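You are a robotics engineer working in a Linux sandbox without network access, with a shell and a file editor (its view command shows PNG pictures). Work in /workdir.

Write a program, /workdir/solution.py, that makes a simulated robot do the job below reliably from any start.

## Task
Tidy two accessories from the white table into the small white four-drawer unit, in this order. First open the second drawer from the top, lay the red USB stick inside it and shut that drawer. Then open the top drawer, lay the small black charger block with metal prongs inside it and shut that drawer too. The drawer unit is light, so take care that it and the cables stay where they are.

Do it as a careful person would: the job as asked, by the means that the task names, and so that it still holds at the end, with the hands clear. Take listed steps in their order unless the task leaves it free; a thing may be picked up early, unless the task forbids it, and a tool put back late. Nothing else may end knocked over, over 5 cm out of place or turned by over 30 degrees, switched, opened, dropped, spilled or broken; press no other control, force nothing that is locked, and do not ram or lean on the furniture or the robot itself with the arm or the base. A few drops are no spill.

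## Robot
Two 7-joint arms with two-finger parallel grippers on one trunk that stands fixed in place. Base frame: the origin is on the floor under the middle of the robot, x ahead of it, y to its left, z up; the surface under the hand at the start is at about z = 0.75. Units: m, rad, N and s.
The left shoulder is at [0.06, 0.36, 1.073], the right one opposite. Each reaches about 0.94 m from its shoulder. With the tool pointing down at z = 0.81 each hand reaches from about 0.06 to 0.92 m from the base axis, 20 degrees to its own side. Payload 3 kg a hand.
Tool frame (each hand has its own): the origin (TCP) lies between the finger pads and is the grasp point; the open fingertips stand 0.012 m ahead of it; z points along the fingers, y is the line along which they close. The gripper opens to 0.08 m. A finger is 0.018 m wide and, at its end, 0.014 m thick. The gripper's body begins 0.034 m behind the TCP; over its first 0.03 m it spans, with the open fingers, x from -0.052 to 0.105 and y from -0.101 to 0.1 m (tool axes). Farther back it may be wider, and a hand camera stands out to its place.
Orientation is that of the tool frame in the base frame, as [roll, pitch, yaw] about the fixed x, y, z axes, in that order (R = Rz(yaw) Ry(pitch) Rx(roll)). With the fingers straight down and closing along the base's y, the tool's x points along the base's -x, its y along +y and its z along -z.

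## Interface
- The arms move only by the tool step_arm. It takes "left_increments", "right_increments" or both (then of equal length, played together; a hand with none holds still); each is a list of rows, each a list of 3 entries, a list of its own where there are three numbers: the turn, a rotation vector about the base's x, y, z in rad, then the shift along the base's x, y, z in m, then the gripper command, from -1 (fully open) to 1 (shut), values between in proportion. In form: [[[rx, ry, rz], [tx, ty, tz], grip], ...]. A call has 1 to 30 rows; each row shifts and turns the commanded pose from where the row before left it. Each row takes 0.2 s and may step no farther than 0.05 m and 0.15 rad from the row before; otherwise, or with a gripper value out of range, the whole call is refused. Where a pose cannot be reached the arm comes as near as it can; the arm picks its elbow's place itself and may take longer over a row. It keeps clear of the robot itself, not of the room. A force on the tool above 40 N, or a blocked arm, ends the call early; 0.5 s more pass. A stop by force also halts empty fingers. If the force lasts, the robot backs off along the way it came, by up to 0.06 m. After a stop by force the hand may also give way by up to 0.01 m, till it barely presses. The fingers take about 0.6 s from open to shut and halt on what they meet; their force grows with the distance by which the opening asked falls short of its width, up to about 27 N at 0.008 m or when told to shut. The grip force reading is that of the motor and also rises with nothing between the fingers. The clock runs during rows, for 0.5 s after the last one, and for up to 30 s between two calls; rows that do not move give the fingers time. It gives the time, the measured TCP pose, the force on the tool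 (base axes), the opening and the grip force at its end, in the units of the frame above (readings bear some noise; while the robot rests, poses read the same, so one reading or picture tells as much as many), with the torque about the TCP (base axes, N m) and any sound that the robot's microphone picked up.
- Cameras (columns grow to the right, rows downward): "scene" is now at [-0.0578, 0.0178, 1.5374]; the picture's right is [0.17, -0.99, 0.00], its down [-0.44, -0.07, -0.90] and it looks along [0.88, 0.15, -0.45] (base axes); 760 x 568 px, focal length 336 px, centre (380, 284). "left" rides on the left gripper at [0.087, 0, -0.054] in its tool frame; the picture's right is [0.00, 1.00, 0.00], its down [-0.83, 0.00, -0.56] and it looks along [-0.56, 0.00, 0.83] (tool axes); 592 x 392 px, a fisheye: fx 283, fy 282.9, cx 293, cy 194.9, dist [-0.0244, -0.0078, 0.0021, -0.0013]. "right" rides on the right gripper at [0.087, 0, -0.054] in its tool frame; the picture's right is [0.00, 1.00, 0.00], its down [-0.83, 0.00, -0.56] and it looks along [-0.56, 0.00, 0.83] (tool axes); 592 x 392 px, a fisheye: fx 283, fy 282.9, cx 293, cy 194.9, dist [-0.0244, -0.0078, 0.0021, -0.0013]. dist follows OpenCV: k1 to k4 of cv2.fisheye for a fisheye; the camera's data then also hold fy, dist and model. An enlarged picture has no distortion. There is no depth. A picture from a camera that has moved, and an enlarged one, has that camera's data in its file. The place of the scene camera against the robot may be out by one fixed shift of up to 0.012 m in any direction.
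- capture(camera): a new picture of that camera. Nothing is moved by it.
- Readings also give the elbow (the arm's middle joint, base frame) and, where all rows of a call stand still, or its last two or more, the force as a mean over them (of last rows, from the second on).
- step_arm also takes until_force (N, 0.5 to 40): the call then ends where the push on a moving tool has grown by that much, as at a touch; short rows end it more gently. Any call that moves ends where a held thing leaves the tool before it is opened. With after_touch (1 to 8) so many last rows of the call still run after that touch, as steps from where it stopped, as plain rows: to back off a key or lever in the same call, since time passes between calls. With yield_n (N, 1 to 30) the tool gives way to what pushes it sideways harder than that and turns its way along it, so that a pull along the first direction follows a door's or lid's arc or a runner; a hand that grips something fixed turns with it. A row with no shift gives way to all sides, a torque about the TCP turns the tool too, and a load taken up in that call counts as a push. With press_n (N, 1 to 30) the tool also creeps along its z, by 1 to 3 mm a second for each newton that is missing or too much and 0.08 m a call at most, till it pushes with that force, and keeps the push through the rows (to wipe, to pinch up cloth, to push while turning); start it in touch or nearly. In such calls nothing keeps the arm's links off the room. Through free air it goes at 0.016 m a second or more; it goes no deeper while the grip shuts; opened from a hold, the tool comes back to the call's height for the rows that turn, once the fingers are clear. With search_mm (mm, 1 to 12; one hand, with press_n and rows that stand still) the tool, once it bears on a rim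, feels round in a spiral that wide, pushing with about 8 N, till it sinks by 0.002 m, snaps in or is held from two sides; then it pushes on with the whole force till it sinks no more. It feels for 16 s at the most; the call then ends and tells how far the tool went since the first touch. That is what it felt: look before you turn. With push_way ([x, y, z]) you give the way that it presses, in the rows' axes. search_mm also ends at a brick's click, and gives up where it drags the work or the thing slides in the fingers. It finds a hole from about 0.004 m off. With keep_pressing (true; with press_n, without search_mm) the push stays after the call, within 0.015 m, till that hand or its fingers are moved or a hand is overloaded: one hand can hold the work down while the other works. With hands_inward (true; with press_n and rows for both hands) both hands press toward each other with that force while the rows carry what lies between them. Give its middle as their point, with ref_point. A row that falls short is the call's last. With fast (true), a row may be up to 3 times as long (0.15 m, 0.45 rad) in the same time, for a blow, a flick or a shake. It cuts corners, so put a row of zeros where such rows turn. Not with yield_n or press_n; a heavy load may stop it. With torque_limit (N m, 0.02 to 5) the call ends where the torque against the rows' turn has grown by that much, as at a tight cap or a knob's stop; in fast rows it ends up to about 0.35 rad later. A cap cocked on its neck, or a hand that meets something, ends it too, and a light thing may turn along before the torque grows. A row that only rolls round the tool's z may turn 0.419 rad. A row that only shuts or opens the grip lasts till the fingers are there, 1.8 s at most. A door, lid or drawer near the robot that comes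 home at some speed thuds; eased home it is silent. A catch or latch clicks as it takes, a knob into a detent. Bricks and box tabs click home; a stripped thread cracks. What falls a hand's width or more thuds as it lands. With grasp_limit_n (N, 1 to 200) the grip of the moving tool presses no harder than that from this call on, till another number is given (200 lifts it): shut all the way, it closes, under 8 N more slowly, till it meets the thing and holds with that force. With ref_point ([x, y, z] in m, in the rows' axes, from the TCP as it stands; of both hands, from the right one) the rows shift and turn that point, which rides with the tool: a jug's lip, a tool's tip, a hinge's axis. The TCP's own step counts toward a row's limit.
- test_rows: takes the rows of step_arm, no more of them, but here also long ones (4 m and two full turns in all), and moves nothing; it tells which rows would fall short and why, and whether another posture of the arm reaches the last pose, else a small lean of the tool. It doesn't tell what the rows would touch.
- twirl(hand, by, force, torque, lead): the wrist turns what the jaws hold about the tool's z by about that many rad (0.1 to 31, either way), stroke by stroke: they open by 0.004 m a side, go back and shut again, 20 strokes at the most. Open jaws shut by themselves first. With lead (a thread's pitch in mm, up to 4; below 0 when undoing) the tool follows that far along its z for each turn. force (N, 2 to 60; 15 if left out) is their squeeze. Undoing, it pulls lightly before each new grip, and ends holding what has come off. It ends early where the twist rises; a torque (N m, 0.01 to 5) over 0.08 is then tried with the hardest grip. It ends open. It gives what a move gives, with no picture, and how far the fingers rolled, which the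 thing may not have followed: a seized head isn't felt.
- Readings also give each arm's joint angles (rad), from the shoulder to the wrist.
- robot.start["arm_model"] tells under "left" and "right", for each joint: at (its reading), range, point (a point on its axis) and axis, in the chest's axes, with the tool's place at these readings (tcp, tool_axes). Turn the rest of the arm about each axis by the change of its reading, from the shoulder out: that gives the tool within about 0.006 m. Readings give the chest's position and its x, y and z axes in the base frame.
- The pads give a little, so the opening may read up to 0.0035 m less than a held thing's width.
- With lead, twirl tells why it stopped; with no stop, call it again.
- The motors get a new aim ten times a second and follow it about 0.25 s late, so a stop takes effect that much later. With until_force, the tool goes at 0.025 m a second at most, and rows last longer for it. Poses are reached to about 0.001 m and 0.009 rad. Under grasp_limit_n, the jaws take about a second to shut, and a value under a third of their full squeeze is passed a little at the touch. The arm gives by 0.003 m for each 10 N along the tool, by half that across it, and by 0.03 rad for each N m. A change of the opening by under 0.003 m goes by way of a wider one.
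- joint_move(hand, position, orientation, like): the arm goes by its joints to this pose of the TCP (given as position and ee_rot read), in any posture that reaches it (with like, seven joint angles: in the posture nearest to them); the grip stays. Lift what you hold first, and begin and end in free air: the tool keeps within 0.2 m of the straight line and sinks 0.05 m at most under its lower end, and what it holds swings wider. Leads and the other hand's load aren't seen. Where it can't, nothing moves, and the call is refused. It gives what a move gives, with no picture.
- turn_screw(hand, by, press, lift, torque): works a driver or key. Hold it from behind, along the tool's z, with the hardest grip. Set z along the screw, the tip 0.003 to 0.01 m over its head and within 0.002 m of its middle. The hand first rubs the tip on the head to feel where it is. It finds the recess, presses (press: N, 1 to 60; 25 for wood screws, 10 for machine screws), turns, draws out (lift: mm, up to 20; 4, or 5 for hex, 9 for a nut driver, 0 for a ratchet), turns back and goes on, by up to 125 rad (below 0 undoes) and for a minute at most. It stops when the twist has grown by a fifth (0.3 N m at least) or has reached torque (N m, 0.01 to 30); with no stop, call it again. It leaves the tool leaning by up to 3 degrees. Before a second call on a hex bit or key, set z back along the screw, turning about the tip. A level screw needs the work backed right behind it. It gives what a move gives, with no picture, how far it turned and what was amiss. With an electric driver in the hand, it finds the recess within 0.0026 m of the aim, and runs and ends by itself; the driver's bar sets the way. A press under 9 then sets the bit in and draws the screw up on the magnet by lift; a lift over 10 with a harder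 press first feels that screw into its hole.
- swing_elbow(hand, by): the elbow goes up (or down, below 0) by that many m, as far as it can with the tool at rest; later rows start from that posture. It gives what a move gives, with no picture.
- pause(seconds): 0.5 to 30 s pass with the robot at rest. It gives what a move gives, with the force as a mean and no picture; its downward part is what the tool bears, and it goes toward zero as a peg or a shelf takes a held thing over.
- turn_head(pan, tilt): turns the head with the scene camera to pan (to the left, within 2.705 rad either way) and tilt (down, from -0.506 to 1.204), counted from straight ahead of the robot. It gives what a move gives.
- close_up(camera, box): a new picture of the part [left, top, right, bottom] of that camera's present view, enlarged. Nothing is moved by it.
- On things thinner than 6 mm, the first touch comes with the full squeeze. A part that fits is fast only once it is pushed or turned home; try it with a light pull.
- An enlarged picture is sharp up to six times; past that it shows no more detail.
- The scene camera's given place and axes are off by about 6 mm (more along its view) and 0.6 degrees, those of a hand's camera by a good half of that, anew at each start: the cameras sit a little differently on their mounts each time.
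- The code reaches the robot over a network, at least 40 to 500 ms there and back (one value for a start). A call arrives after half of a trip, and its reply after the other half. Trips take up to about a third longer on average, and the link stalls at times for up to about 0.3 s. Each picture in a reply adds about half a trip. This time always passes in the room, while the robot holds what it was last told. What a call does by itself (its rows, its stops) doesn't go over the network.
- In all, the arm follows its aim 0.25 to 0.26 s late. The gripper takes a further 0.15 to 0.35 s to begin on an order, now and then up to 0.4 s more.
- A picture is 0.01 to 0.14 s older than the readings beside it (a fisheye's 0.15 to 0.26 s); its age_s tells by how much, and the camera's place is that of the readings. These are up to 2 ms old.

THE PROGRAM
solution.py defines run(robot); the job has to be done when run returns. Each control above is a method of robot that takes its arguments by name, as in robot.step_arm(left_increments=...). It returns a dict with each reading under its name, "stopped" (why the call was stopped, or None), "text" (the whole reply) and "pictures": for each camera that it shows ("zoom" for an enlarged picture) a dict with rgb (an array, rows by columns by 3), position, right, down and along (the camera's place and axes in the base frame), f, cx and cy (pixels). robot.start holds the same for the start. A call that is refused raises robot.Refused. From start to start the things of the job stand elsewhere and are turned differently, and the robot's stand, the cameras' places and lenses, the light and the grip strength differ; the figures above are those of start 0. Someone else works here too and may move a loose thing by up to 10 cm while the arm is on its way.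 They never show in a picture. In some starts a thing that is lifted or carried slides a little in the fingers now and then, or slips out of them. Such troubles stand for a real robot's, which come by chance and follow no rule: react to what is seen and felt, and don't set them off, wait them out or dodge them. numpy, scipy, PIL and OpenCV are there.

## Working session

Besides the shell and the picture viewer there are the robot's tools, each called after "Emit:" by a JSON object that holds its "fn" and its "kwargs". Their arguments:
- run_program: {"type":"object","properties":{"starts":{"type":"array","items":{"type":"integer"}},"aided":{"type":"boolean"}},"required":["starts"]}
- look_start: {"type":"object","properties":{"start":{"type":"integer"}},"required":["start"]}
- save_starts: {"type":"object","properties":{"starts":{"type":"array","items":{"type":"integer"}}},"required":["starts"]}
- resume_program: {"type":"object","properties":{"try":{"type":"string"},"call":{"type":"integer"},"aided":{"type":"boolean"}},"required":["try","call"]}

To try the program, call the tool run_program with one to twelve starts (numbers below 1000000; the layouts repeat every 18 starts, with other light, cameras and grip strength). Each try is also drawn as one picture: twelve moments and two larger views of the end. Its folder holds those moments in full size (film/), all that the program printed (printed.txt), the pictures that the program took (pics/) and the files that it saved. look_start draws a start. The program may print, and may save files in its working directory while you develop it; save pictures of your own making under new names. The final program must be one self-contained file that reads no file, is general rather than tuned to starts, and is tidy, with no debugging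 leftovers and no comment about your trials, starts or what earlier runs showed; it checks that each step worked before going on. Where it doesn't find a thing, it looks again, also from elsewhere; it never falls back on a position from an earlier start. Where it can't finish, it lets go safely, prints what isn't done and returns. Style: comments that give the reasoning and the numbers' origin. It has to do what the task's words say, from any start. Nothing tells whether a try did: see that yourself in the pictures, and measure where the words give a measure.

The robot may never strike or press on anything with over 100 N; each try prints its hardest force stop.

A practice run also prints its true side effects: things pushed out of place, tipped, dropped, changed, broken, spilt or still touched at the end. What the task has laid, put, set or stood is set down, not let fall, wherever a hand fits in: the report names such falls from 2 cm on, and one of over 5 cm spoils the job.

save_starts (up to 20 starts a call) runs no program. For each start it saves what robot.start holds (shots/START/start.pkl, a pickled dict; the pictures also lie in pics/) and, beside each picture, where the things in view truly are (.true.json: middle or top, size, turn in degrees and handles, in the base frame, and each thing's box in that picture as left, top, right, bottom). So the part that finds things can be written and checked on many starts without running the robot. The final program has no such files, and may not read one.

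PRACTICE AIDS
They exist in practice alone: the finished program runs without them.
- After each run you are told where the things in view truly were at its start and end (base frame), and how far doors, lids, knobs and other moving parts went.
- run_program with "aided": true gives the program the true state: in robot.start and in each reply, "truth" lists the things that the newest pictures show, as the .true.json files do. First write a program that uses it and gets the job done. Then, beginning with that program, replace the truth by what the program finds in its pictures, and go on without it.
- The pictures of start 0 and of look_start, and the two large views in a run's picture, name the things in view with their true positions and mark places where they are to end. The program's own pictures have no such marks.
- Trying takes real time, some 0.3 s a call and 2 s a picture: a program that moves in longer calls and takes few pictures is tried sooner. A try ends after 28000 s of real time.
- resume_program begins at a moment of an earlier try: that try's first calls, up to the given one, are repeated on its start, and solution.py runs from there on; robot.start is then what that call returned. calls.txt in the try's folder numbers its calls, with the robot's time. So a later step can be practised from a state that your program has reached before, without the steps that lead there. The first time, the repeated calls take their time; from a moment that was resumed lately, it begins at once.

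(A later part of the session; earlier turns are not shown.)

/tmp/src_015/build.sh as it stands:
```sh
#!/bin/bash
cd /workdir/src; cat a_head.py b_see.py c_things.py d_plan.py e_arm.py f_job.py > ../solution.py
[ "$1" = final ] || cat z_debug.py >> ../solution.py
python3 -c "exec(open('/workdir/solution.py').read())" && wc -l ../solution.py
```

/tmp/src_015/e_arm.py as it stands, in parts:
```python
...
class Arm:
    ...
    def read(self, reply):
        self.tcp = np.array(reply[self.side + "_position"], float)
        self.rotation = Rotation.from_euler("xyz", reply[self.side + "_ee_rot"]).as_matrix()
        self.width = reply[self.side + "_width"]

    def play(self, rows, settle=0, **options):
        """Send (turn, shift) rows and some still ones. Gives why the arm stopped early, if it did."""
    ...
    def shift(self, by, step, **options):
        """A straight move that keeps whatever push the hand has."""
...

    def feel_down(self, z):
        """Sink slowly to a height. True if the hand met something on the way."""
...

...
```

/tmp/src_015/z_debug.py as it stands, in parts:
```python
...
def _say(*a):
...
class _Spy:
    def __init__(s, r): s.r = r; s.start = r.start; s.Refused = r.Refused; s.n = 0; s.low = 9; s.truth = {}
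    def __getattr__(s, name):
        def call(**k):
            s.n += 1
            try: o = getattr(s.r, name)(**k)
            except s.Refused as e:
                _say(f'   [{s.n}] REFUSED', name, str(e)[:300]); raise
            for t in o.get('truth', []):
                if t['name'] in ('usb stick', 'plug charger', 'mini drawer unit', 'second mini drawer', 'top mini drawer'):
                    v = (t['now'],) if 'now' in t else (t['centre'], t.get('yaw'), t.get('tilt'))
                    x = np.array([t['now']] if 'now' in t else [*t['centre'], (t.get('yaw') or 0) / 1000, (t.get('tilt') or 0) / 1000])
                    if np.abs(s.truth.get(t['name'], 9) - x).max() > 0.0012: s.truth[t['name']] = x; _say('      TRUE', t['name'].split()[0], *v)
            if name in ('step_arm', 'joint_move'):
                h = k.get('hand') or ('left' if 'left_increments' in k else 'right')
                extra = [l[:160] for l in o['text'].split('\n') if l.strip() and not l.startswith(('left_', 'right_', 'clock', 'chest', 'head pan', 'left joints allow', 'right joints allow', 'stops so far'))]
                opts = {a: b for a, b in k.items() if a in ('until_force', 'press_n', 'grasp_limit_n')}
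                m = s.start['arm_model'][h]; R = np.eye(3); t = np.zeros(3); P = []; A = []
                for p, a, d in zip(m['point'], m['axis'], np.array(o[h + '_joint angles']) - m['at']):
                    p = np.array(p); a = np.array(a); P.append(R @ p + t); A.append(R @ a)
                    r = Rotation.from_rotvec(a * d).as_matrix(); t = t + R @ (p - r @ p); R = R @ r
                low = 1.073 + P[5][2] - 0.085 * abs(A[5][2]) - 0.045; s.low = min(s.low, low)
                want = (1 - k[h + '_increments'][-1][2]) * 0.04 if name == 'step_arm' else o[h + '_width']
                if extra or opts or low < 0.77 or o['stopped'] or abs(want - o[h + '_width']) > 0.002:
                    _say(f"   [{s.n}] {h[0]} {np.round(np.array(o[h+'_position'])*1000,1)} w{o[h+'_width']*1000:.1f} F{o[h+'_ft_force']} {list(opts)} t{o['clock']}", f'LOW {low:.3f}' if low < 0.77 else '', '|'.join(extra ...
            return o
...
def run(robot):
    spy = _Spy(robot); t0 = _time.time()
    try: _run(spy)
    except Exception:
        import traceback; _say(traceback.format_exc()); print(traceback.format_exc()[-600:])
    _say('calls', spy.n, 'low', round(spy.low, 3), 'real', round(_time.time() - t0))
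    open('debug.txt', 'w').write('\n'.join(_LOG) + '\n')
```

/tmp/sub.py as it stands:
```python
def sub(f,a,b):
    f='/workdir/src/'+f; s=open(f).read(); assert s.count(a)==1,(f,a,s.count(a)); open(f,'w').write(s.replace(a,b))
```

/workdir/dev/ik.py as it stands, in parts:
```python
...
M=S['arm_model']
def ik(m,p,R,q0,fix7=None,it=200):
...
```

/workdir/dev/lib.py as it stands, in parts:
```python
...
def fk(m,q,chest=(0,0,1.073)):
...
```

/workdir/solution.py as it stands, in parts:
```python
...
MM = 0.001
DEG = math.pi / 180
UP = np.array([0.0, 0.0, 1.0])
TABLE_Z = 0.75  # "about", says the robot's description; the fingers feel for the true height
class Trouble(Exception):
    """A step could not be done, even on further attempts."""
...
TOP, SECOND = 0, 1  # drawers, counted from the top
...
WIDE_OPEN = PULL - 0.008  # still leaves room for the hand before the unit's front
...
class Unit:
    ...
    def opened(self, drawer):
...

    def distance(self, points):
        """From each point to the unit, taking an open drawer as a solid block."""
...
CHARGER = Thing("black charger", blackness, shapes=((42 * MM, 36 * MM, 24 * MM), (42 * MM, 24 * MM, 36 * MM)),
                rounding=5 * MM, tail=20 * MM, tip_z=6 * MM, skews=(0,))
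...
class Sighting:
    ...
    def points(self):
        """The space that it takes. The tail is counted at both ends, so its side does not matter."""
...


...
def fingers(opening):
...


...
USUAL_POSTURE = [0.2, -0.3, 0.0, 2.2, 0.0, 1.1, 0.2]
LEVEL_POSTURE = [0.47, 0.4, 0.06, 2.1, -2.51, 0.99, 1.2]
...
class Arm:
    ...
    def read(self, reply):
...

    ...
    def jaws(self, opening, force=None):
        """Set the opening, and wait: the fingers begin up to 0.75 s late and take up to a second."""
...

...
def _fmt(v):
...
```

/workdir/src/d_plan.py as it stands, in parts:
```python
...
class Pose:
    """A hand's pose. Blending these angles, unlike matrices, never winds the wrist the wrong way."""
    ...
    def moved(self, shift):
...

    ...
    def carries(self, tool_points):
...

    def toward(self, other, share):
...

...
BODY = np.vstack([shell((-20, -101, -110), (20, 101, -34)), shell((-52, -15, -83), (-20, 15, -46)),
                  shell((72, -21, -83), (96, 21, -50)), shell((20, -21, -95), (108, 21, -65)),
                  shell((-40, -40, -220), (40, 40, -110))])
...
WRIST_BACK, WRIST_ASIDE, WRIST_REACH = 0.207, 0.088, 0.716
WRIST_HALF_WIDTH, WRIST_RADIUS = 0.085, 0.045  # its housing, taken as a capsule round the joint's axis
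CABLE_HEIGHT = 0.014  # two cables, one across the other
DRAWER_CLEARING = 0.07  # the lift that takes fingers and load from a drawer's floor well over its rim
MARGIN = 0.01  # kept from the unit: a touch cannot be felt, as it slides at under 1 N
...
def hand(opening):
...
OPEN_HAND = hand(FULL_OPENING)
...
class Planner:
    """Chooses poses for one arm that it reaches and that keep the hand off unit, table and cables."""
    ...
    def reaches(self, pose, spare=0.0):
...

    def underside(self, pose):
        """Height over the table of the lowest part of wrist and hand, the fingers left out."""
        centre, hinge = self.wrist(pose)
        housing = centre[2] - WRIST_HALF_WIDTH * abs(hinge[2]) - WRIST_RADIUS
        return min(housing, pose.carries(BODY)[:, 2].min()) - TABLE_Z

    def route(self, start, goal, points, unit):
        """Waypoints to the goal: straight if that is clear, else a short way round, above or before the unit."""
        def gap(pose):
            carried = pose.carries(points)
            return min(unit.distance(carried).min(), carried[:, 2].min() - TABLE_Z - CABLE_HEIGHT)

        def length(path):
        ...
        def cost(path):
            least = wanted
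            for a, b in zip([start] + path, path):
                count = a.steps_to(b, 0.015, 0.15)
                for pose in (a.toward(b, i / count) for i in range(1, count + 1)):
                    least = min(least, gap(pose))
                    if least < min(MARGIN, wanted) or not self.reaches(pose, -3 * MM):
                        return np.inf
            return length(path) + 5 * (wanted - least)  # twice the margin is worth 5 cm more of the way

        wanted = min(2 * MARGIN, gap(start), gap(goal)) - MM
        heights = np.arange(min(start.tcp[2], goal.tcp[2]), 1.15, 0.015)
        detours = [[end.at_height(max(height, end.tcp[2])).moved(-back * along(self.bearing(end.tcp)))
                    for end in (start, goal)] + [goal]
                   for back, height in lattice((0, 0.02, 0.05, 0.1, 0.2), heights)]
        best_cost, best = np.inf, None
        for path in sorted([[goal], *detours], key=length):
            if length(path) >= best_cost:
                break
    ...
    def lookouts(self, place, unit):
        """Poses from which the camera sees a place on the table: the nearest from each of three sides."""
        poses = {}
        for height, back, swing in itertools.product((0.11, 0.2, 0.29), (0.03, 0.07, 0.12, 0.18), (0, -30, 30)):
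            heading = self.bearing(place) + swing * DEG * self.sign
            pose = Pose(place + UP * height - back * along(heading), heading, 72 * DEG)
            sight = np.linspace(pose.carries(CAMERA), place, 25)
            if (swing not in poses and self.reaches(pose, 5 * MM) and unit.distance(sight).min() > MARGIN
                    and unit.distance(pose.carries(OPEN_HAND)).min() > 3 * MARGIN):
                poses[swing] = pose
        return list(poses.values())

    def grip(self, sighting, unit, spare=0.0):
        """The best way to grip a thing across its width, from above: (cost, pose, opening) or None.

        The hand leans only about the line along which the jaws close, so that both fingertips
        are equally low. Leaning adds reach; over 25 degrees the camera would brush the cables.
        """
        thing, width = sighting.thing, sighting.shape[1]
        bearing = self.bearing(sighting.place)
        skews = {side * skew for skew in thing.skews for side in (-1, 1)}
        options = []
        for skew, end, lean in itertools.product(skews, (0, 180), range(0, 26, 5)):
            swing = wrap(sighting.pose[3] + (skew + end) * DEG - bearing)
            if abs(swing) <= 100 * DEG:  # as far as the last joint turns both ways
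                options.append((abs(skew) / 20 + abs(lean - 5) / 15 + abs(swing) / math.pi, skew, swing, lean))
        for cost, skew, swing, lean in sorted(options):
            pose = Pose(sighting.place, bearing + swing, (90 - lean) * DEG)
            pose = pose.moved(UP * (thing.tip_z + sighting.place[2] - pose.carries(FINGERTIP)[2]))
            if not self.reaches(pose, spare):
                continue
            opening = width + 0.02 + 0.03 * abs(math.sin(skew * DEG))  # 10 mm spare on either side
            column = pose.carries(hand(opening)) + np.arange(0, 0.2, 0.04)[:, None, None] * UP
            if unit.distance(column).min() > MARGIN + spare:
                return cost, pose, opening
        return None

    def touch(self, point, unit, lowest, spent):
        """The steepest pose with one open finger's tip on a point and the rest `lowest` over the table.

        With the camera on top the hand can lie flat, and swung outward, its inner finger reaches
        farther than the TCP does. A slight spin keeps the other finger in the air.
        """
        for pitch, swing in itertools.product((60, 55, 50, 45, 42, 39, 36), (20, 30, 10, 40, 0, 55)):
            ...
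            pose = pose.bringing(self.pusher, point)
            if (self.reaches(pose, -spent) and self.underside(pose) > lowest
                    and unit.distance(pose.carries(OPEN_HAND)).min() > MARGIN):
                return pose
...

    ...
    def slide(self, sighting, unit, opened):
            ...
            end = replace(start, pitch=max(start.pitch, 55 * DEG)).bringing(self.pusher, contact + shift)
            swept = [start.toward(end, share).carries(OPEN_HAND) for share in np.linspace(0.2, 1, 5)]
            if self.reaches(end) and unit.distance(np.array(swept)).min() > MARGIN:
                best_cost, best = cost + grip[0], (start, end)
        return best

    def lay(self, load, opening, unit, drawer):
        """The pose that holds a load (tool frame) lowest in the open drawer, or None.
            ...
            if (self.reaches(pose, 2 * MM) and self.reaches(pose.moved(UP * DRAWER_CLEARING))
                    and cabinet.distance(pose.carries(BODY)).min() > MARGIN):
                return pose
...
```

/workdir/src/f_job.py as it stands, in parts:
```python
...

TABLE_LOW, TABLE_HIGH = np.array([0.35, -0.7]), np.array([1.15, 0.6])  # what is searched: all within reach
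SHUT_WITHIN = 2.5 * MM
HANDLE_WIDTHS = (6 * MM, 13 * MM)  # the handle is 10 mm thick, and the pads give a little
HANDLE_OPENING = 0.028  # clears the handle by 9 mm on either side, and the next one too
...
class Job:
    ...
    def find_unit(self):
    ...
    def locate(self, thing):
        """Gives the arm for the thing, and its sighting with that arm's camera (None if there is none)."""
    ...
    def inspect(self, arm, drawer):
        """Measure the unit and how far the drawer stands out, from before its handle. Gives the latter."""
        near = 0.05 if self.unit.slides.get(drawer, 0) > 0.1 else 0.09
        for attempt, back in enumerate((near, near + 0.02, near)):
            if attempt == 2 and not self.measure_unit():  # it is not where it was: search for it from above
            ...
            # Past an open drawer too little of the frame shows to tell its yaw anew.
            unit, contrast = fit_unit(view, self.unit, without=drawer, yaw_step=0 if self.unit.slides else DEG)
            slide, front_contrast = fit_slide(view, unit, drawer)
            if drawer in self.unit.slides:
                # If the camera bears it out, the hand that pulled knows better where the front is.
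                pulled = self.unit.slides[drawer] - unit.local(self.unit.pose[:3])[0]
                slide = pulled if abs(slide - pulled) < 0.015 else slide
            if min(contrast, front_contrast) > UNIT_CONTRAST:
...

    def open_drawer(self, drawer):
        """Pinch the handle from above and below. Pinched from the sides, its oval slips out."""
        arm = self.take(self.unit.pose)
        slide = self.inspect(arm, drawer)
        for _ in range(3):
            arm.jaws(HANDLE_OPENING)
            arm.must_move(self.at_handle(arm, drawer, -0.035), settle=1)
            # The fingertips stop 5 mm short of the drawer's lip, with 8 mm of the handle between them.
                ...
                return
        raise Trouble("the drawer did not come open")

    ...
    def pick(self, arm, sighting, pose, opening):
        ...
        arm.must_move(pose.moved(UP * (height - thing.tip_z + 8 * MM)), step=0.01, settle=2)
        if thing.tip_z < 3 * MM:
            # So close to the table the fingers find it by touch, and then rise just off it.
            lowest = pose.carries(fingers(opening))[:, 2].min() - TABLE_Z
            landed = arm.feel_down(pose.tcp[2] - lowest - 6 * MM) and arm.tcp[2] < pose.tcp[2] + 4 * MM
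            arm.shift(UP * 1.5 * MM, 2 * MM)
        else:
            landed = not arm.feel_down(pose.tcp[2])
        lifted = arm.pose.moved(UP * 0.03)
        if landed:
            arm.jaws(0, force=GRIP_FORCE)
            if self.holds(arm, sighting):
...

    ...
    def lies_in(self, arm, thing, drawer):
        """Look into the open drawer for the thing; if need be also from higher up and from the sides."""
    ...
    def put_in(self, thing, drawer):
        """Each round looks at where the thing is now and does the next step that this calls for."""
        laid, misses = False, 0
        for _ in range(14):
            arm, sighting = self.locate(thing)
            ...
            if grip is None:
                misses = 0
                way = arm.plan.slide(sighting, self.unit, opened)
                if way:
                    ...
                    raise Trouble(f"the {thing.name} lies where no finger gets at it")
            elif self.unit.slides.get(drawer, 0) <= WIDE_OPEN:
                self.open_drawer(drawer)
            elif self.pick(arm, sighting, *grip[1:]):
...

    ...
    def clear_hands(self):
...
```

```bash
cd /workdir; python3 - <<'E'
exec(open('/tmp/sub.py').read())
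sub('d_plan.py','''WRIST_HALF_WIDTH, WRIST_RADIUS = 0.085, 0.045  # its housing, taken as a capsule round the joint's axis
''','''WRIST_BULGE, WRIST_RADIUS = 0.085, 0.045  # its housing: a capsule along the joint's axis, on the arm's inner side
''')
sub('d_plan.py','''    def underside(self, pose):
        """Height over the table of the lowest part of wrist and hand, the fingers left out."""
        centre, hinge = self.wrist(pose)
        housing = centre[2] - WRIST_HALF_WIDTH * abs(hinge[2]) - WRIST_RADIUS
        return min(housing, pose.carries(BODY)[:, 2].min()) - TABLE_Z
''','''    def housing(self, pose):
        """Points in the core of the wrist's housing and of the end of the forearm."""
        centre, hinge = self.wrist(pose)
        wrist = np.linspace(centre, centre - self.sign * WRIST_BULGE * hinge, 4)
        return np.vstack([wrist + share * (self.shoulder - centre) for share in (0, 0.08, 0.16)])

    def underside(self, pose):
        """Height over the table of the lowest part of wrist and hand, the fingers left out."""
        return min(self.housing(pose)[:, 2].min() - WRIST_RADIUS, pose.carries(BODY)[:, 2].min()) - TABLE_Z

    def gap(self, pose, points, unit):
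        """From the unit to the nearest of some points of the tool, or to the wrist if that is nearer."""
        return min(unit.distance(pose.carries(points)).min(), unit.distance(self.housing(pose)).min() - WRIST_RADIUS)
''')
sub('d_plan.py','''        def gap(pose):
            carried = pose.carries(points)
            return min(unit.distance(carried).min(), carried[:, 2].min() - TABLE_Z - CABLE_HEIGHT)
''','''        def room(pose):
            return min(self.gap(pose, points, unit), pose.carries(points)[:, 2].min() - TABLE_Z - CABLE_HEIGHT)
''')
sub('d_plan.py','least = min(least, gap(pose))','least = min(least, room(pose))')
sub('d_plan.py','wanted = min(2 * MARGIN, gap(start), gap(goal)) - MM','wanted = min(2 * MARGIN, room(start), room(goal)) - MM')
sub('d_plan.py','''and unit.distance(pose.carries(OPEN_HAND)).min() > 3 * MARGIN):''','''and self.gap(pose, OPEN_HAND, unit) > 3 * MARGIN):''')
sub('d_plan.py','''            column = pose.carries(hand(opening)) + np.arange(0, 0.2, 0.04)[:, None, None] * UP
            if unit.distance(column).min() > MARGIN + spare:
''','''            column = (pose.moved(UP * lift) for lift in np.arange(0, 0.2, 0.04))
            if all(self.gap(above, hand(opening), unit) > MARGIN + spare for above in column):
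''')
sub('d_plan.py','''                    and unit.distance(pose.carries(OPEN_HAND)).min() > MARGIN):''','''                    and self.gap(pose, OPEN_HAND, unit) > MARGIN):''')
sub('d_plan.py','''            swept = [start.toward(end, share).carries(OPEN_HAND) for share in np.linspace(0.2, 1, 5)]
            if self.reaches(end) and unit.distance(np.array(swept)).min() > MARGIN:
''','''            swept = (start.toward(end, share) for share in np.linspace(0.2, 1, 5))
            if self.reaches(end) and all(self.gap(pose, OPEN_HAND, unit) > MARGIN for pose in swept):
''')
sub('d_plan.py','''and cabinet.distance(pose.carries(BODY)).min() > MARGIN):''','''and self.gap(pose, BODY, cabinet) > MARGIN):''')

sub('f_job.py','''        near = 0.05 if self.unit.slides.get(drawer, 0) > 0.1 else 0.09
''','''        far_out = self.unit.slides.get(drawer, 0) > 0.1
        near = 0.05 if far_out else 0.09
''')
sub('f_job.py','yaw_step=0 if self.unit.slides else DEG','yaw_step=0 if far_out else DEG')
sub('f_job.py','''            if drawer in self.unit.slides:
''','''            if far_out:
''')
sub('f_job.py','abs(slide - pulled) < 0.015','abs(slide - pulled) < 0.008')
sub('f_job.py','''        slide = self.inspect(arm, drawer)
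        for _ in range(3):
            arm.jaws(HANDLE_OPENING)''','''        for _ in range(4):
            slide = self.inspect(arm, drawer)
            if slide > WIDE_OPEN:
                return
            arm.jaws(HANDLE_OPENING)''')
sub('f_job.py','''            slide = self.inspect(arm, drawer)
            if slide > WIDE_OPEN:
                return
        raise Trouble("the drawer did not come open")''','''        raise Trouble("the drawer did not come open")''')
sub('f_job.py','''        """Pinch the handle from above and below. Pinched from the sides, its oval slips out."""''',
'''        """Pull it out, unless it is seen to be open. The oval handle holds only from above and below."""''')
sub('f_job.py','''        laid, misses = False, 0
''','''        seen_open, laid, misses = False, False, 0
''')
sub('f_job.py','''                misses = 0
                way =''','''                seen_open, misses = False, 0  # sliding takes the arm low, where it might brush the drawer
                way =''')
sub('f_job.py','''            elif self.unit.slides.get(drawer, 0) <= WIDE_OPEN:
                self.open_drawer(drawer)''','''            elif not (seen_open and self.unit.slides):
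                self.open_drawer(drawer)
                seen_open = True''')
sub('f_job.py','''TABLE_LOW, TABLE_HIGH = np.array([0.35, -0.7]), np.array([1.15, 0.6])  # what is searched: all within reach
''','''# What is searched: all within reach, but on the left only as far as the shoulder. A pole stands beyond.
TABLE_LOW, TABLE_HIGH = np.array([0.35, -0.7]), np.array([1.15, 0.38])
''')
E
src/build.sh
cat > dev/t_route.py <<'E'
import time
exec(open('/workdir/solution.py').read())
for hx,hy in ((0.88,-0.056),(0.88,-0.006),(0.83,0.044),(0.88,0.094),(0.83,0.144)):
  for dy in (0.131,0.137):
    u=Unit(np.array([hx-0.003,hy,0.75,0]),{0:0.137}); p=Planner(1)
    s=Sighting(CHARGER,np.array([hx-0.08,hy+dy,0.75,90*DEG]),CHARGER.shapes[0],1,None)
    for lean in (5,10):
        P=Pose(s.place+UP*0.018,-90*DEG,(90-lean)*DEG); print('   wrist gap',lean,[round((u.distance(p.housing(P.moved(UP*z))).min()-WRIST_RADIUS)*1000) for z in (0,.04,.08)],end='')
    g=p.grip(s,u.opened(0))
    if g is None: print(hx,hy,dy,'none'); continue
    _,pose,op=g
    load=(s.points()-pose.tcp)@pose.rotation
    l=p.lay(load,0.048,u,0)
    r=p.route(pose.moved(UP*0.03),l.moved(UP*DRAWER_CLEARING),np.vstack([hand(0.036),load]),u)
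    lo=p.lookouts(s.place,u)
    print('\n',hx,hy,dy,_fmt(pose),_fmt(r[:2]),'| look',_fmt(lo[0]),len(lo))
E
python3 dev/t_route.py
```

```text
1343 ../solution.py
   wrist gap 5 [18, 39, 70]   wrist gap 10 [24, 45, 76]
 0.88 -0.056 0.131 P[800  75 768][-90  80   0] (P[800  75 993][-90  80   0],P[ 810  -46 1012][-29  72   0]) | look P[781  98 860][-51  72   0] 3
   wrist gap 5 [20, 41, 72]   wrist gap 10 [27, 48, 78]
 0.88 -0.056 0.137 P[800  81 768][-90  85   0] (P[800  81 993][-90  85   0],P[ 815  -51 1017][-19  70   0]) | look P[781 104 860][-51  72   0] 3
   wrist gap 5 [13, 36, 68]   wrist gap 10 [18, 41, 74]
 0.88 -0.006 0.131 P[800 125 768][-90  80   0] (P[800 125 993][-90  80   0],P[ 820   -6 1010][-16  75   0]) | look P[753 177 860][-48  72   0] 3
   wrist gap 5 [15, 37, 69]   wrist gap 10 [21, 43, 75]
 0.88 -0.006 0.137 P[800 131 768][-90  85   0] (P[800 131 993][-90  85   0],P[ 820   -6 1014][-26  75   0]) | look P[780 153 860][-47  72   0] 3
   wrist gap 5 [9, 33, 66]   wrist gap 10 [14, 38, 72]
 0.83 0.044 0.131 P[750 175 768][-90  80   0] (P[750 175 993][-90  80   0],P[ 770   39 1007][-24  80   0]) | look P[701 225 860][-45  72   0] 3
   wrist gap 5 [10, 34, 67]   wrist gap 10 [16, 40, 73]
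 0.83 0.044 0.137 P[750 181 768][-90  80   0] (P[750 181 993][-90  80   0],P[ 770   39 1007][-24  80   0]) | look P[700 230 860][-45  72   0] 3
   wrist gap 5 [4, 29, 64]   wrist gap 10 [7, 34, 69]
 0.88 0.094 0.131 P[800 225 768][-90  75   0] (P[800 225 993][-90  75   0],P[ 815   89 1007][ 0 75  0]) | look P[747 270 860][-40  72   0] 3
   wrist gap 5 [4, 30, 64]   wrist gap 10 [8, 35, 70]
 0.88 0.094 0.137 P[800 231 768][-90  75   0] (P[800 231 993][-90  75   0],P[ 815   89 1007][ 0 75  0]) | look P[746 276 860][-40  72   0] 3
   wrist gap 5 [0, 27, 63]   wrist gap 10 [1, 31, 67]
 0.83 0.144 0.131 P[750 275 767][-90  70   0] (P[750 275 992][-90  70   0],P[ 770  139 1008][-7 72  0]) | look P[694 317 860][-37  72   0] 3
   wrist gap 5 [-1, 27, 63]   wrist gap 10 [3, 32, 68]
 0.83 0.144 0.137 P[750 281 767][-90  70   0] (P[750 281 992][-90  70   0],P[ 770  139 1008][-7 72  0]) | look P[694 323 860][-37  72   0] 3
```

```bash
cd /workdir; python3 - <<'E'
exec(open('/tmp/sub.py').read())
sub('f_job.py','''        if thing.tip_z < 3 * MM:
            # So close to the table the fingers find it by touch, and then rise just off it.
            lowest = pose.carries(fingers(opening))[:, 2].min() - TABLE_Z
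            landed = arm.feel_down(pose.tcp[2] - lowest - 6 * MM) and arm.tcp[2] < pose.tcp[2] + 4 * MM
            arm.shift(UP * 1.5 * MM, 2 * MM)
        else:
            landed = not arm.feel_down(pose.tcp[2])
        lifted = arm.pose.moved(UP * 0.03)
        if landed:
''','''        # For a flat thing the fingers go on until they touch the table, and then rise just off it.
        if arm.feel_down(pose.tcp[2] - (6 * MM if thing.tip_z < 3 * MM else 0)):
            arm.shift(UP * 1.5 * MM, 2 * MM)
        lifted = arm.pose.moved(UP * 0.03)
        if arm.tcp[2] < pose.tcp[2] + 5.5 * MM:  # else a finger has come down on something
''')
sub('e_arm.py','''        self.width = reply[self.side + "_width"]
''','''        self.width = reply[self.side + "_width"]
        self.twist = reply[self.side + "_joint angles"][2]  # of the upper arm; at 0 the elbow is on top
''')
sub('z_debug.py','''                want = (1''','''                q = o[h + '_joint angles']; s.q3.append(f"{h[0]}{s.n}:{q[0]:.1f}/{q[2]:.1f}")
                if h == 'left':
                    s.ey = max(s.ey, P[3][1], P[5][1])
                want = (1''')
sub('z_debug.py','s.low = 9;','s.low = 9; s.ey = -9; s.q3 = [];')
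sub('z_debug.py',"""    _say('calls', spy.n, 'low', round(spy.low, 3),""","""    _say('Q', *spy.q3)
    _say('calls', spy.n, 'low', round(spy.low, 3), 'elbow y', round(spy.ey, 2),""")
E
cat > src/z_blind.py <<'E'

# ======== development only: the hand cameras see nothing at first, to exercise the search
_see = Job.see; _cnt = {}
def _see2(self, arm, thing, place):
    _cnt[thing] = _cnt.get(thing, 0) + 1
    return None if thing is CHARGER and 1 < _cnt[thing] else _see(self, arm, thing, place)
Job.see = _see2
_att = Job.attempt
def _run(robot):
    job = Job(robot); job.find_unit()
    job.locate(CHARGER); job.open_drawer(TOP); job.lies_in(job.arms[0], CHARGER, TOP); job.locate(CHARGER); job.clear_hands()
E
src/build.sh; cat src/z_blind.py >> solution.py; python3 -c "exec(open('/workdir/solution.py').read())"
```

```text
1344 ../solution.py
```

Emit:
{"fn": "run_program", "kwargs": {"starts": [21,0,14], "aided": true}}

```text
start 21: the program ran to its end; ended at 153 s after 64 calls; force stops 0; side effects: none; picture: runs/018_start21/film.png
truly, at the start (base frame, m): second mini drawer middle [0.982, -0.006, 0.874], slid to 0.0 (shut 0.0, open 0.15); usb stick middle [0.898, -0.354, 0.754], turned 55.0 degrees; top mini drawer middle [0.982, -0.006, 0.927], slid to 0.0 (shut 0.0, open 0.15); plug charger middle [0.8, 0.12, 0.762], turned -90.0 degrees; beige cable usb-a plug middle [0.603, -0.262, 0.754], turned 132.0 degrees; beige cable middle [0.694, -0.334, 0.753]; beige cable usb-c plug middle [0.677, -0.247, 0.753], turned -104.0 degrees; thick white cable usb-a plug middle [0.719, -0.331, 0.754], turned -88.0 degrees; thick white cable usb-c plug middle [0.697, -0.22, 0.753], turned -42.0 degrees; thick white cable middle [0.754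, -0.316, 0.754]; ivory cable usb-a plug middle [0.739, -0.252, 0.754], turned -106.0 degrees; ivory cable middle [0.652, -0.152, 0.752]; grey cable middle [0.589, -0.121, 0.753]
truly, at the end (base frame, m): second mini drawer middle [0.98, -0.006, 0.874], slid to 0.0 (shut 0.0, open 0.15); usb stick middle [0.898, -0.354, 0.754], turned 55.0 degrees; top mini drawer middle [0.842, -0.005, 0.927], slid to 0.1379 (shut 0.0, open 0.15); plug charger middle [0.8, 0.12, 0.762], turned -90.0 degrees; drawer top [0.838, -0.005, 0.917], turned -91.0 degrees; thin white cable usb-c plug middle [0.577, 0.058, 0.753], turned 4.0 degrees; beige cable usb-a plug middle [0.603, -0.262, 0.754], turned 132.0 degrees; thick television lead middle [0.543, 0.651, 0.738]
truly, parts that move: second mini drawer slides from 0 (shut) to 150 (open) mm: 0 at the start, 0 to 0 on the way, 0 at the end; top mini drawer slides from 0 (shut) to 150 (open) mm: 0 at the start, 0 to 138.7 on the way, 137.9 at the end; third mini drawer slides from 0 (shut) to 150 (open) mm: 0 at the start, 0 to 0 on the way, 0 at the end; bottom mini drawer slides from 0 (shut) to 150 (open) mm: 0 at the start, 0 to 0 on the way, -0 at the end
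olution.py", line 985, in look_round
    arm.go(lookout, self.unit)
    ~~~~~~^^^^^^^^^^^^^^^^^^^^
  File "solution.py", line 863, in go
    self.must_move(*self.route(goal, unit), settle=settle)
    ~~~~~~~~~~~~~~^^^^^^^^^^^^^^^^^^^^^^^^^^^^^^^^^^^^^^^^
  File "solution.py", line 825, in must_move
    raise Trouble(f"the {self.side} hand did not get to where it was sent ({stopped or 'out of reach'})")
<run_path>.Trouble: the left hand did not get to where it was sent (stopped in row 5 (left hand): the arm was blocked (forearm on something outside); the commanded pose is now the measured one)

start 0: the program ran to its end; ended at 139 s after 59 calls; force stops 0; side effects: none; picture: runs/018_start0/film.png
truly, at the start (base frame, m): second mini drawer middle [0.982, -0.056, 0.874], slid to 0.0 (shut 0.0, open 0.15); usb stick middle [0.901, -0.208, 0.754], turned 137.0 degrees; top mini drawer middle [0.982, -0.056, 0.927], slid to 0.0 (shut 0.0, open 0.15); plug charger middle [0.8, 0.07, 0.762], turned -90.0 degrees; thin white cable usb-c plug middle [0.577, 0.008, 0.753], turned 4.0 degrees; grey cable middle [0.589, -0.171, 0.753]; grey cable usb-a plug middle [0.616, -0.029, 0.754], turned -88.0 degrees; beige cable usb-a plug middle [0.603, -0.312, 0.754], turned 132.0 degrees; thin white cable middle [0.61, -0.043, 0.752]; ivory cable middle [0.652, -0.202, 0.752]; beige cable usb-c plug middle [0.677, -0.297, 0.753], turned -104.0 degrees; ivory cable usb-c plug middle [0.681, -0.051, 0.753], turned 27.0 degrees; thick white cable usb-c plug middle [0.697, -0.27, 0.753], turned -42.0 degrees
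truly, at the end (base frame, m): second mini drawer middle [0.98, -0.057, 0.874], slid to 0.0 (shut 0.0, open 0.15); usb stick middle [0.901, -0.208, 0.754], turned 137.0 degrees; top mini drawer middle [0.842, -0.056, 0.927], slid to 0.1376 (shut 0.0, open 0.15); plug charger middle [0.8, 0.07, 0.762], turned -90.0 degrees; drawer top [0.838, -0.056, 0.917], turned -90.0 degrees; thin white cable usb-a plug middle [0.761, -0.025, 0.754], turned 177.0 degrees; ivory cable usb-c plug middle [0.681, -0.051, 0.753], turned 27.0 degrees; thin white cable usb-c plug middle [0.577, 0.008, 0.753], turned 4.0 degrees; grey cable usb-a plug middle [0.616, -0.029, 0.754], turned -88.0 degrees; thin white cable middle [0.61, -0.043, 0.752]; grey cable usb-c plug middle [0.727, -0.121, 0.753], turned 131.0 degrees; third mini drawer middle [0.98, -0.057, 0.822], slid to 0.0 (shut 0.0, open 0.15); mini drawer unit middle [0.999, -0.057, 0.864], turned -90.0 degrees; bottom mini drawer middle [0.98, -0.057, 0.769], slid to 0.0 (shut 0.0, open 0.15); grey cable middle [0.589, -0.171, 0.753]; ivory cable middle [0.652, -0.202, 0.752]
truly, parts that move: second mini drawer slides from 0 (shut) to 150 (open) mm: 0 at the start, 0 to 0 on the way, 0 at the end; top mini drawer slides from 0 (shut) to 150 (open) mm: 0 at the start, 0 to 137.6 on the way, 137.6 at the end; third mini drawer slides from 0 (shut) to 150 (open) mm: 0 at the start, 0 to 0 on the way, 0 at the end; bottom mini drawer slides from 0 (shut) to 150 (open) mm: 0 at the start, 0 to 0 on the way, 0 at the end
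lution.py", line 985, in look_round
    arm.go(lookout, self.unit)
    ~~~~~~^^^^^^^^^^^^^^^^^^^^
  File "solution.py", line 863, in go
    self.must_move(*self.route(goal, unit), settle=settle)
    ~~~~~~~~~~~~~~^^^^^^^^^^^^^^^^^^^^^^^^^^^^^^^^^^^^^^^^
  File "solution.py", line 825, in must_move
    raise Trouble(f"the {self.side} hand did not get to where it was sent ({stopped or 'out of reach'})")
<run_path>.Trouble: the left hand did not get to where it was sent (stopped in row 17 (left hand): the arm was blocked (forearm on something outside); the commanded pose is now the measured one)

start 14: the program ran to its end; ended at 219 s after 88 calls; force stops 0; side effects: none; picture: runs/018_start14/film.png
truly, at the start (base frame, m): second mini drawer middle [0.932, 0.144, 0.874], slid to 0.0 (shut 0.0, open 0.15); usb stick middle [0.95, -0.213, 0.754], turned 118.0 degrees; top mini drawer middle [0.932, 0.144, 0.927], slid to 0.0 (shut 0.0, open 0.15); plug charger middle [0.75, 0.27, 0.762], turned -90.0 degrees; beige cable middle [0.644, -0.184, 0.753]; thick white cable usb-a plug middle [0.669, -0.181, 0.754], turned -88.0 degrees; thick white cable middle [0.704, -0.166, 0.754]; beige cable usb-c plug middle [0.627, -0.097, 0.753], turned -104.0 degrees; ivory cable usb-a plug middle [0.689, -0.102, 0.754], turned -106.0 degrees; beige cable usb-a plug middle [0.553, -0.112, 0.754], turned 132.0 degrees; thick white cable usb-c plug middle [0.647, -0.07, 0.753], turned -42.0 degrees; thin white cable usb-c plug middle [0.527, 0.208, 0.753], turned 4.0 degrees; grey cable usb-a plug middle [0.566, 0.171, 0.754], turned -88.0 degrees; ivory cable middle [0.602, -0.002, 0.752]; thin white cable middle [0.56, 0.157, 0.752]; ivory cable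 usb-c plug middle [0.631, 0.149, 0.753], turned 27.0 degrees
truly, at the end (base frame, m): second mini drawer middle [0.931, 0.143, 0.874], slid to 0.0 (shut 0.0, open 0.15); usb stick middle [0.95, -0.213, 0.754], turned 118.0 degrees; drawer top [0.927, 0.143, 0.865], turned -90.0 degrees; top mini drawer middle [0.791, 0.143, 0.927], slid to 0.1392 (shut 0.0, open 0.15); plug charger middle [0.75, 0.27, 0.762], turned -90.0 degrees; drawer top [0.787, 0.143, 0.917], turned -90.0 degrees; thin white cable usb-c plug middle [0.527, 0.208, 0.753], turned 4.0 degrees; grey cable usb-a plug middle [0.566, 0.171, 0.754], turned -88.0 degrees; thin white cable middle [0.56, 0.157, 0.752]
truly, parts that move: second mini drawer slides from 0 (shut) to 150 (open) mm: 0 at the start, 0 to 0 on the way, 0 at the end; top mini drawer slides from 0 (shut) to 150 (open) mm: 0 at the start, 0 to 139.2 on the way, 139.2 at the end; third mini drawer slides from 0 (shut) to 150 (open) mm: 0 at the start, 0 to 0 on the way, 0 at the end; bottom mini drawer slides from 0 (shut) to 150 (open) mm: 0 at the start, 0 to 0 on the way, 0 at the end; station power switch turns from -12 (shut) to 12 (open) degrees: -12 at the start, -12 to -12 on the way, -12 at the end; cable test button slides from 0 (shut) to 3 (open) mm: -0 at the start, -0 to -0 on the way, -0 at the end
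```

```bash
cd /workdir; for s in 21 0 14; do grep -E "^Q|^calls|leant|REFUSED|joint" runs/018_start$s/debug.txt | cut -c1-1100; done
```

```text
   [64] l [ 497.7  342.3 1057.1] w79.9 F[0.1, -0.3, -0.7] [] t152.9  the left forearm leant on something, up to 41 N|stopped in row 5 (left hand): the arm was blocked (forearm on something outside); the commanded pose is now the measured one
Q l1:0.0/-0.0 r2:-0.1/-0.1 r6:0.3/0.2 r8:0.0/0.1 r9:-0.1/-0.1 l13:0.2/0.1 l15:0.1/0.0 l16:0.1/-0.0 r17:0.0/0.2 r18:0.4/0.1 r19:0.5/0.1 r21:0.5/0.1 r22:0.5/0.1 r23:0.4/0.1 r24:0.4/0.1 r25:0.6/0.1 r26:0.6/0.1 r27:0.6/0.1 r28:0.6/0.1 l30:0.3/0.2 l32:0.2/0.3 l34:0.5/0.0 r36:0.5/0.0 r37:0.2/-0.1 r38:0.0/-0.2 l39:-0.0/0.3 l40:0.3/0.0 l41:0.8/-0.4 l42:0.6/-0.4 l43:0.5/-0.4 l47:0.5/-0.2 l48:0.8/-0.4 l49:1.2/-0.7 l50:1.3/-1.0 l51:1.0/-0.7 l59:2.6/-2.2 l60:2.6/-2.2 l61:2.7/-2.1 l62:1.5/-1.1 l63:1.2/-0.9 l64:1.4/-1.1
calls 64 low 0.922 elbow y 0.62 real 189
   [59] l [735.8 165.3 895.7] w79.9 F[0.5, -0.8, 0.5] [] t139.0  the left forearm leant on something, up to 47 N|hardest press of base, trunk or arm so far: 47 N|stopped in row 17 (left hand): the arm was blocked (forearm on something outside); the commanded pose is now the measured one
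Q l1:0.1/-0.1 r2:0.0/-0.2 r6:0.3/0.1 r8:0.1/-0.0 r9:0.0/-0.1 l13:0.3/0.1 l15:0.2/-0.1 l16:0.2/-0.1 r17:0.1/0.1 r18:0.5/0.1 r19:0.5/0.0 r21:0.5/0.0 r22:0.4/0.0 r23:0.4/0.0 r24:0.4/0.0 r25:0.5/0.0 r26:0.5/0.0 r27:0.5/0.1 r28:0.5/0.1 l30:0.4/0.1 l32:0.3/0.3 l34:0.6/-0.0 r36:0.5/0.0 r37:0.2/-0.0 r38:0.1/-0.2 l39:0.1/0.3 l40:0.4/0.0 l41:0.9/-0.4 l42:0.7/-0.5 l43:0.5/-0.4 l47:0.5/-0.2 l48:0.8/-0.4 l49:1.3/-0.8 l50:1.3/-1.0 l51:1.0/-0.8 l59:2.6/-2.2
calls 59 low 0.937 elbow y 0.57 real 172
Q l1:0.0/-0.0 r2:-0.0/-0.1 l6:0.2/0.1 l8:0.1/0.0 l9:0.0/-0.0 l13:0.1/0.0 l15:0.1/0.0 l16:0.1/0.1 l17:0.3/0.2 l18:0.3/0.1 l20:0.3/0.1 l21:0.2/0.1 l22:0.2/0.1 l23:0.2/0.1 l24:0.3/0.2 l25:0.3/0.2 l26:0.3/0.2 l27:0.3/0.2 l29:0.3/0.2 l30:0.2/-0.1 l31:0.3/0.0 l33:0.1/0.2 l35:0.4/-0.1 l37:-0.1/0.2 l38:0.3/-0.1 l39:1.1/-0.7 l40:1.0/-0.8 l41:0.9/-0.7 l45:2.3/-2.3 l46:2.4/-2.4 l47:2.5/-2.2 l48:1.4/-1.1 l49:1.1/-0.8 l57:2.1/-2.0 l58:2.1/-2.0 l59:2.3/-2.0 l60:1.5/-1.1 l61:1.2/-0.9 r62:-0.2/-0.2 r63:0.1/-0.1 r64:-0.1/0.1 r65:0.4/-0.3 r66:0.4/-0.0 r67:0.2/0.1 r68:0.6/-0.2 r69:0.5/-0.3 r70:0.3/-0.4 l71:2.3/-1.9 l72:2.5/-1.9 l73:2.6/-2.0 l74:1.6/-1.1 l75:1.3/-0.9 r76:0.4/-0.3 r77:0.0/0.1 r78:0.8/-0.6 r79:0.7/-0.2 r80:0.3/0.1 r81:1.0/-0.5 r82:0.9/-0.7 r83:0.7/-0.7 l84:2.0/-1.8 l85:1.9/-1.8 l86:2.0/-1.8 l87:1.7/-1.1 l88:1.4/-0.9
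calls 88 low 0.953 elbow y 0.65 real 259
```

```bash
cd /workdir; cat > /tmp/t.py <<'E'
import sys; sys.path.insert(0,'/workdir/dev')
from ik import *
exec(open('/workdir/solution.py').read().split('# ======== development')[0])
np.set_printoptions(precision=2,suppress=True,linewidth=200)
for side,sg in (('left',1),('right',-1)):
    m=M[side]
    def Q(p,q0): return ik(m,p.tcp,p.rotation,q0)
    qs=Q(Pose(np.array([0.66,0.1*sg,1.08]),0,0,90*DEG*sg),LEVEL_POSTURE); print(side,'standby',qs)
    for name,p,q0 in (('way',Pose(np.array([0.58,0.25*sg,1.1]),0,70*DEG),USUAL_POSTURE),('free',Pose(np.array([0.52,0.3*sg,1.1]),0,90*DEG),USUAL_POSTURE),
        ('ready',Pose(np.array([0.70,0.36*sg,1.11]),0,90*DEG),[0,0.3,0,1.7,0,1.2,0]),('ready2',Pose(np.array([0.70,0.3*sg,1.11]),0,90*DEG),[0.1,0.3,0,1.7,0,1.2,0]),('ready3',Pose(np.array([0.72,0.3*sg,1.1]),0,80*DEG),[0.1,0.3,0,1.7,0,1.2,0])):
        q=Q(p,q0); T=[fk(m,q+s*(qs-q)) for s in np.linspace(0,1,21)]; P=np.array([t[0] for t in T]); H=np.array([t[0]+OPEN_HAND@t[1].T for t in T]).reshape(-1,3)
        d=P[-1]-P[0]; s=np.clip((P-P[0])@d/(d@d),0,1); dev=np.linalg.norm(P-P[0]-s[:,None]*d,axis=1).max()
        print(' ',name,q,'dev',round(dev,3),'mid',P[10],'hand min',H.min(0),'max',H.max(0))
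E
python3 /tmp/t.py
```

```text
left standby [ 0.47  0.13  0.05  2.23 -2.47  0.92  1.12]
  way [ 0.18 -0.22  0.04  2.35 -0.11  0.67  0.29] dev 0.039 mid [0.62 0.23 1.07] hand min [0.43 0.05 0.98] max [0.68 0.35 1.32]
  free [ 0.17 -0.27 -0.04  2.29 -0.01  1.12  0.14] dev 0.082 mid [0.62 0.3  1.1 ] hand min [0.41 0.05 0.98] max [0.68 0.41 1.32]
  ready [-0.    0.26  0.    1.62  0.    1.26 -0.  ] dev 0.032 mid [0.71 0.33 1.1 ] hand min [0.44 0.05 0.98] max [0.75 0.46 1.33]
  ready2 [ 0.1   0.27 -0.01  1.61  0.    1.26  0.09] dev 0.032 mid [0.71 0.3  1.1 ] hand min [0.44 0.05 0.98] max [0.75 0.41 1.33]
  ready3 [ 0.11  0.24 -0.02  1.73 -0.01  1.    0.1 ] dev 0.028 mid [0.7  0.28 1.08] hand min [0.44 0.05 0.98] max [0.76 0.4  1.32]
right standby [ 0.47  0.13  0.05  2.23 -2.47  0.92  1.12]
  way [ 0.18 -0.22  0.04  2.35 -0.11  0.67  0.29] dev 0.039 mid [ 0.62 -0.23  1.07] hand min [ 0.43 -0.35  0.98] max [ 0.68 -0.05  1.32]
  free [ 0.17 -0.27 -0.04  2.29 -0.01  1.12  0.14] dev 0.082 mid [ 0.62 -0.3   1.1 ] hand min [ 0.41 -0.41  0.98] max [ 0.68 -0.05  1.32]
  ready [ 0.    0.26  0.    1.62 -0.    1.26  0.  ] dev 0.032 mid [ 0.71 -0.33  1.1 ] hand min [ 0.44 -0.46  0.98] max [ 0.75 -0.05  1.33]
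  ready2 [ 0.1   0.27 -0.01  1.61  0.    1.26  0.09] dev 0.032 mid [ 0.71 -0.3   1.1 ] hand min [ 0.44 -0.41  0.98] max [ 0.75 -0.05  1.33]
  ready3 [ 0.11  0.24 -0.02  1.73 -0.01  1.    0.1 ] dev 0.028 mid [ 0.7  -0.28  1.08] hand min [ 0.44 -0.4   0.98] max [ 0.76 -0.05  1.32]
```

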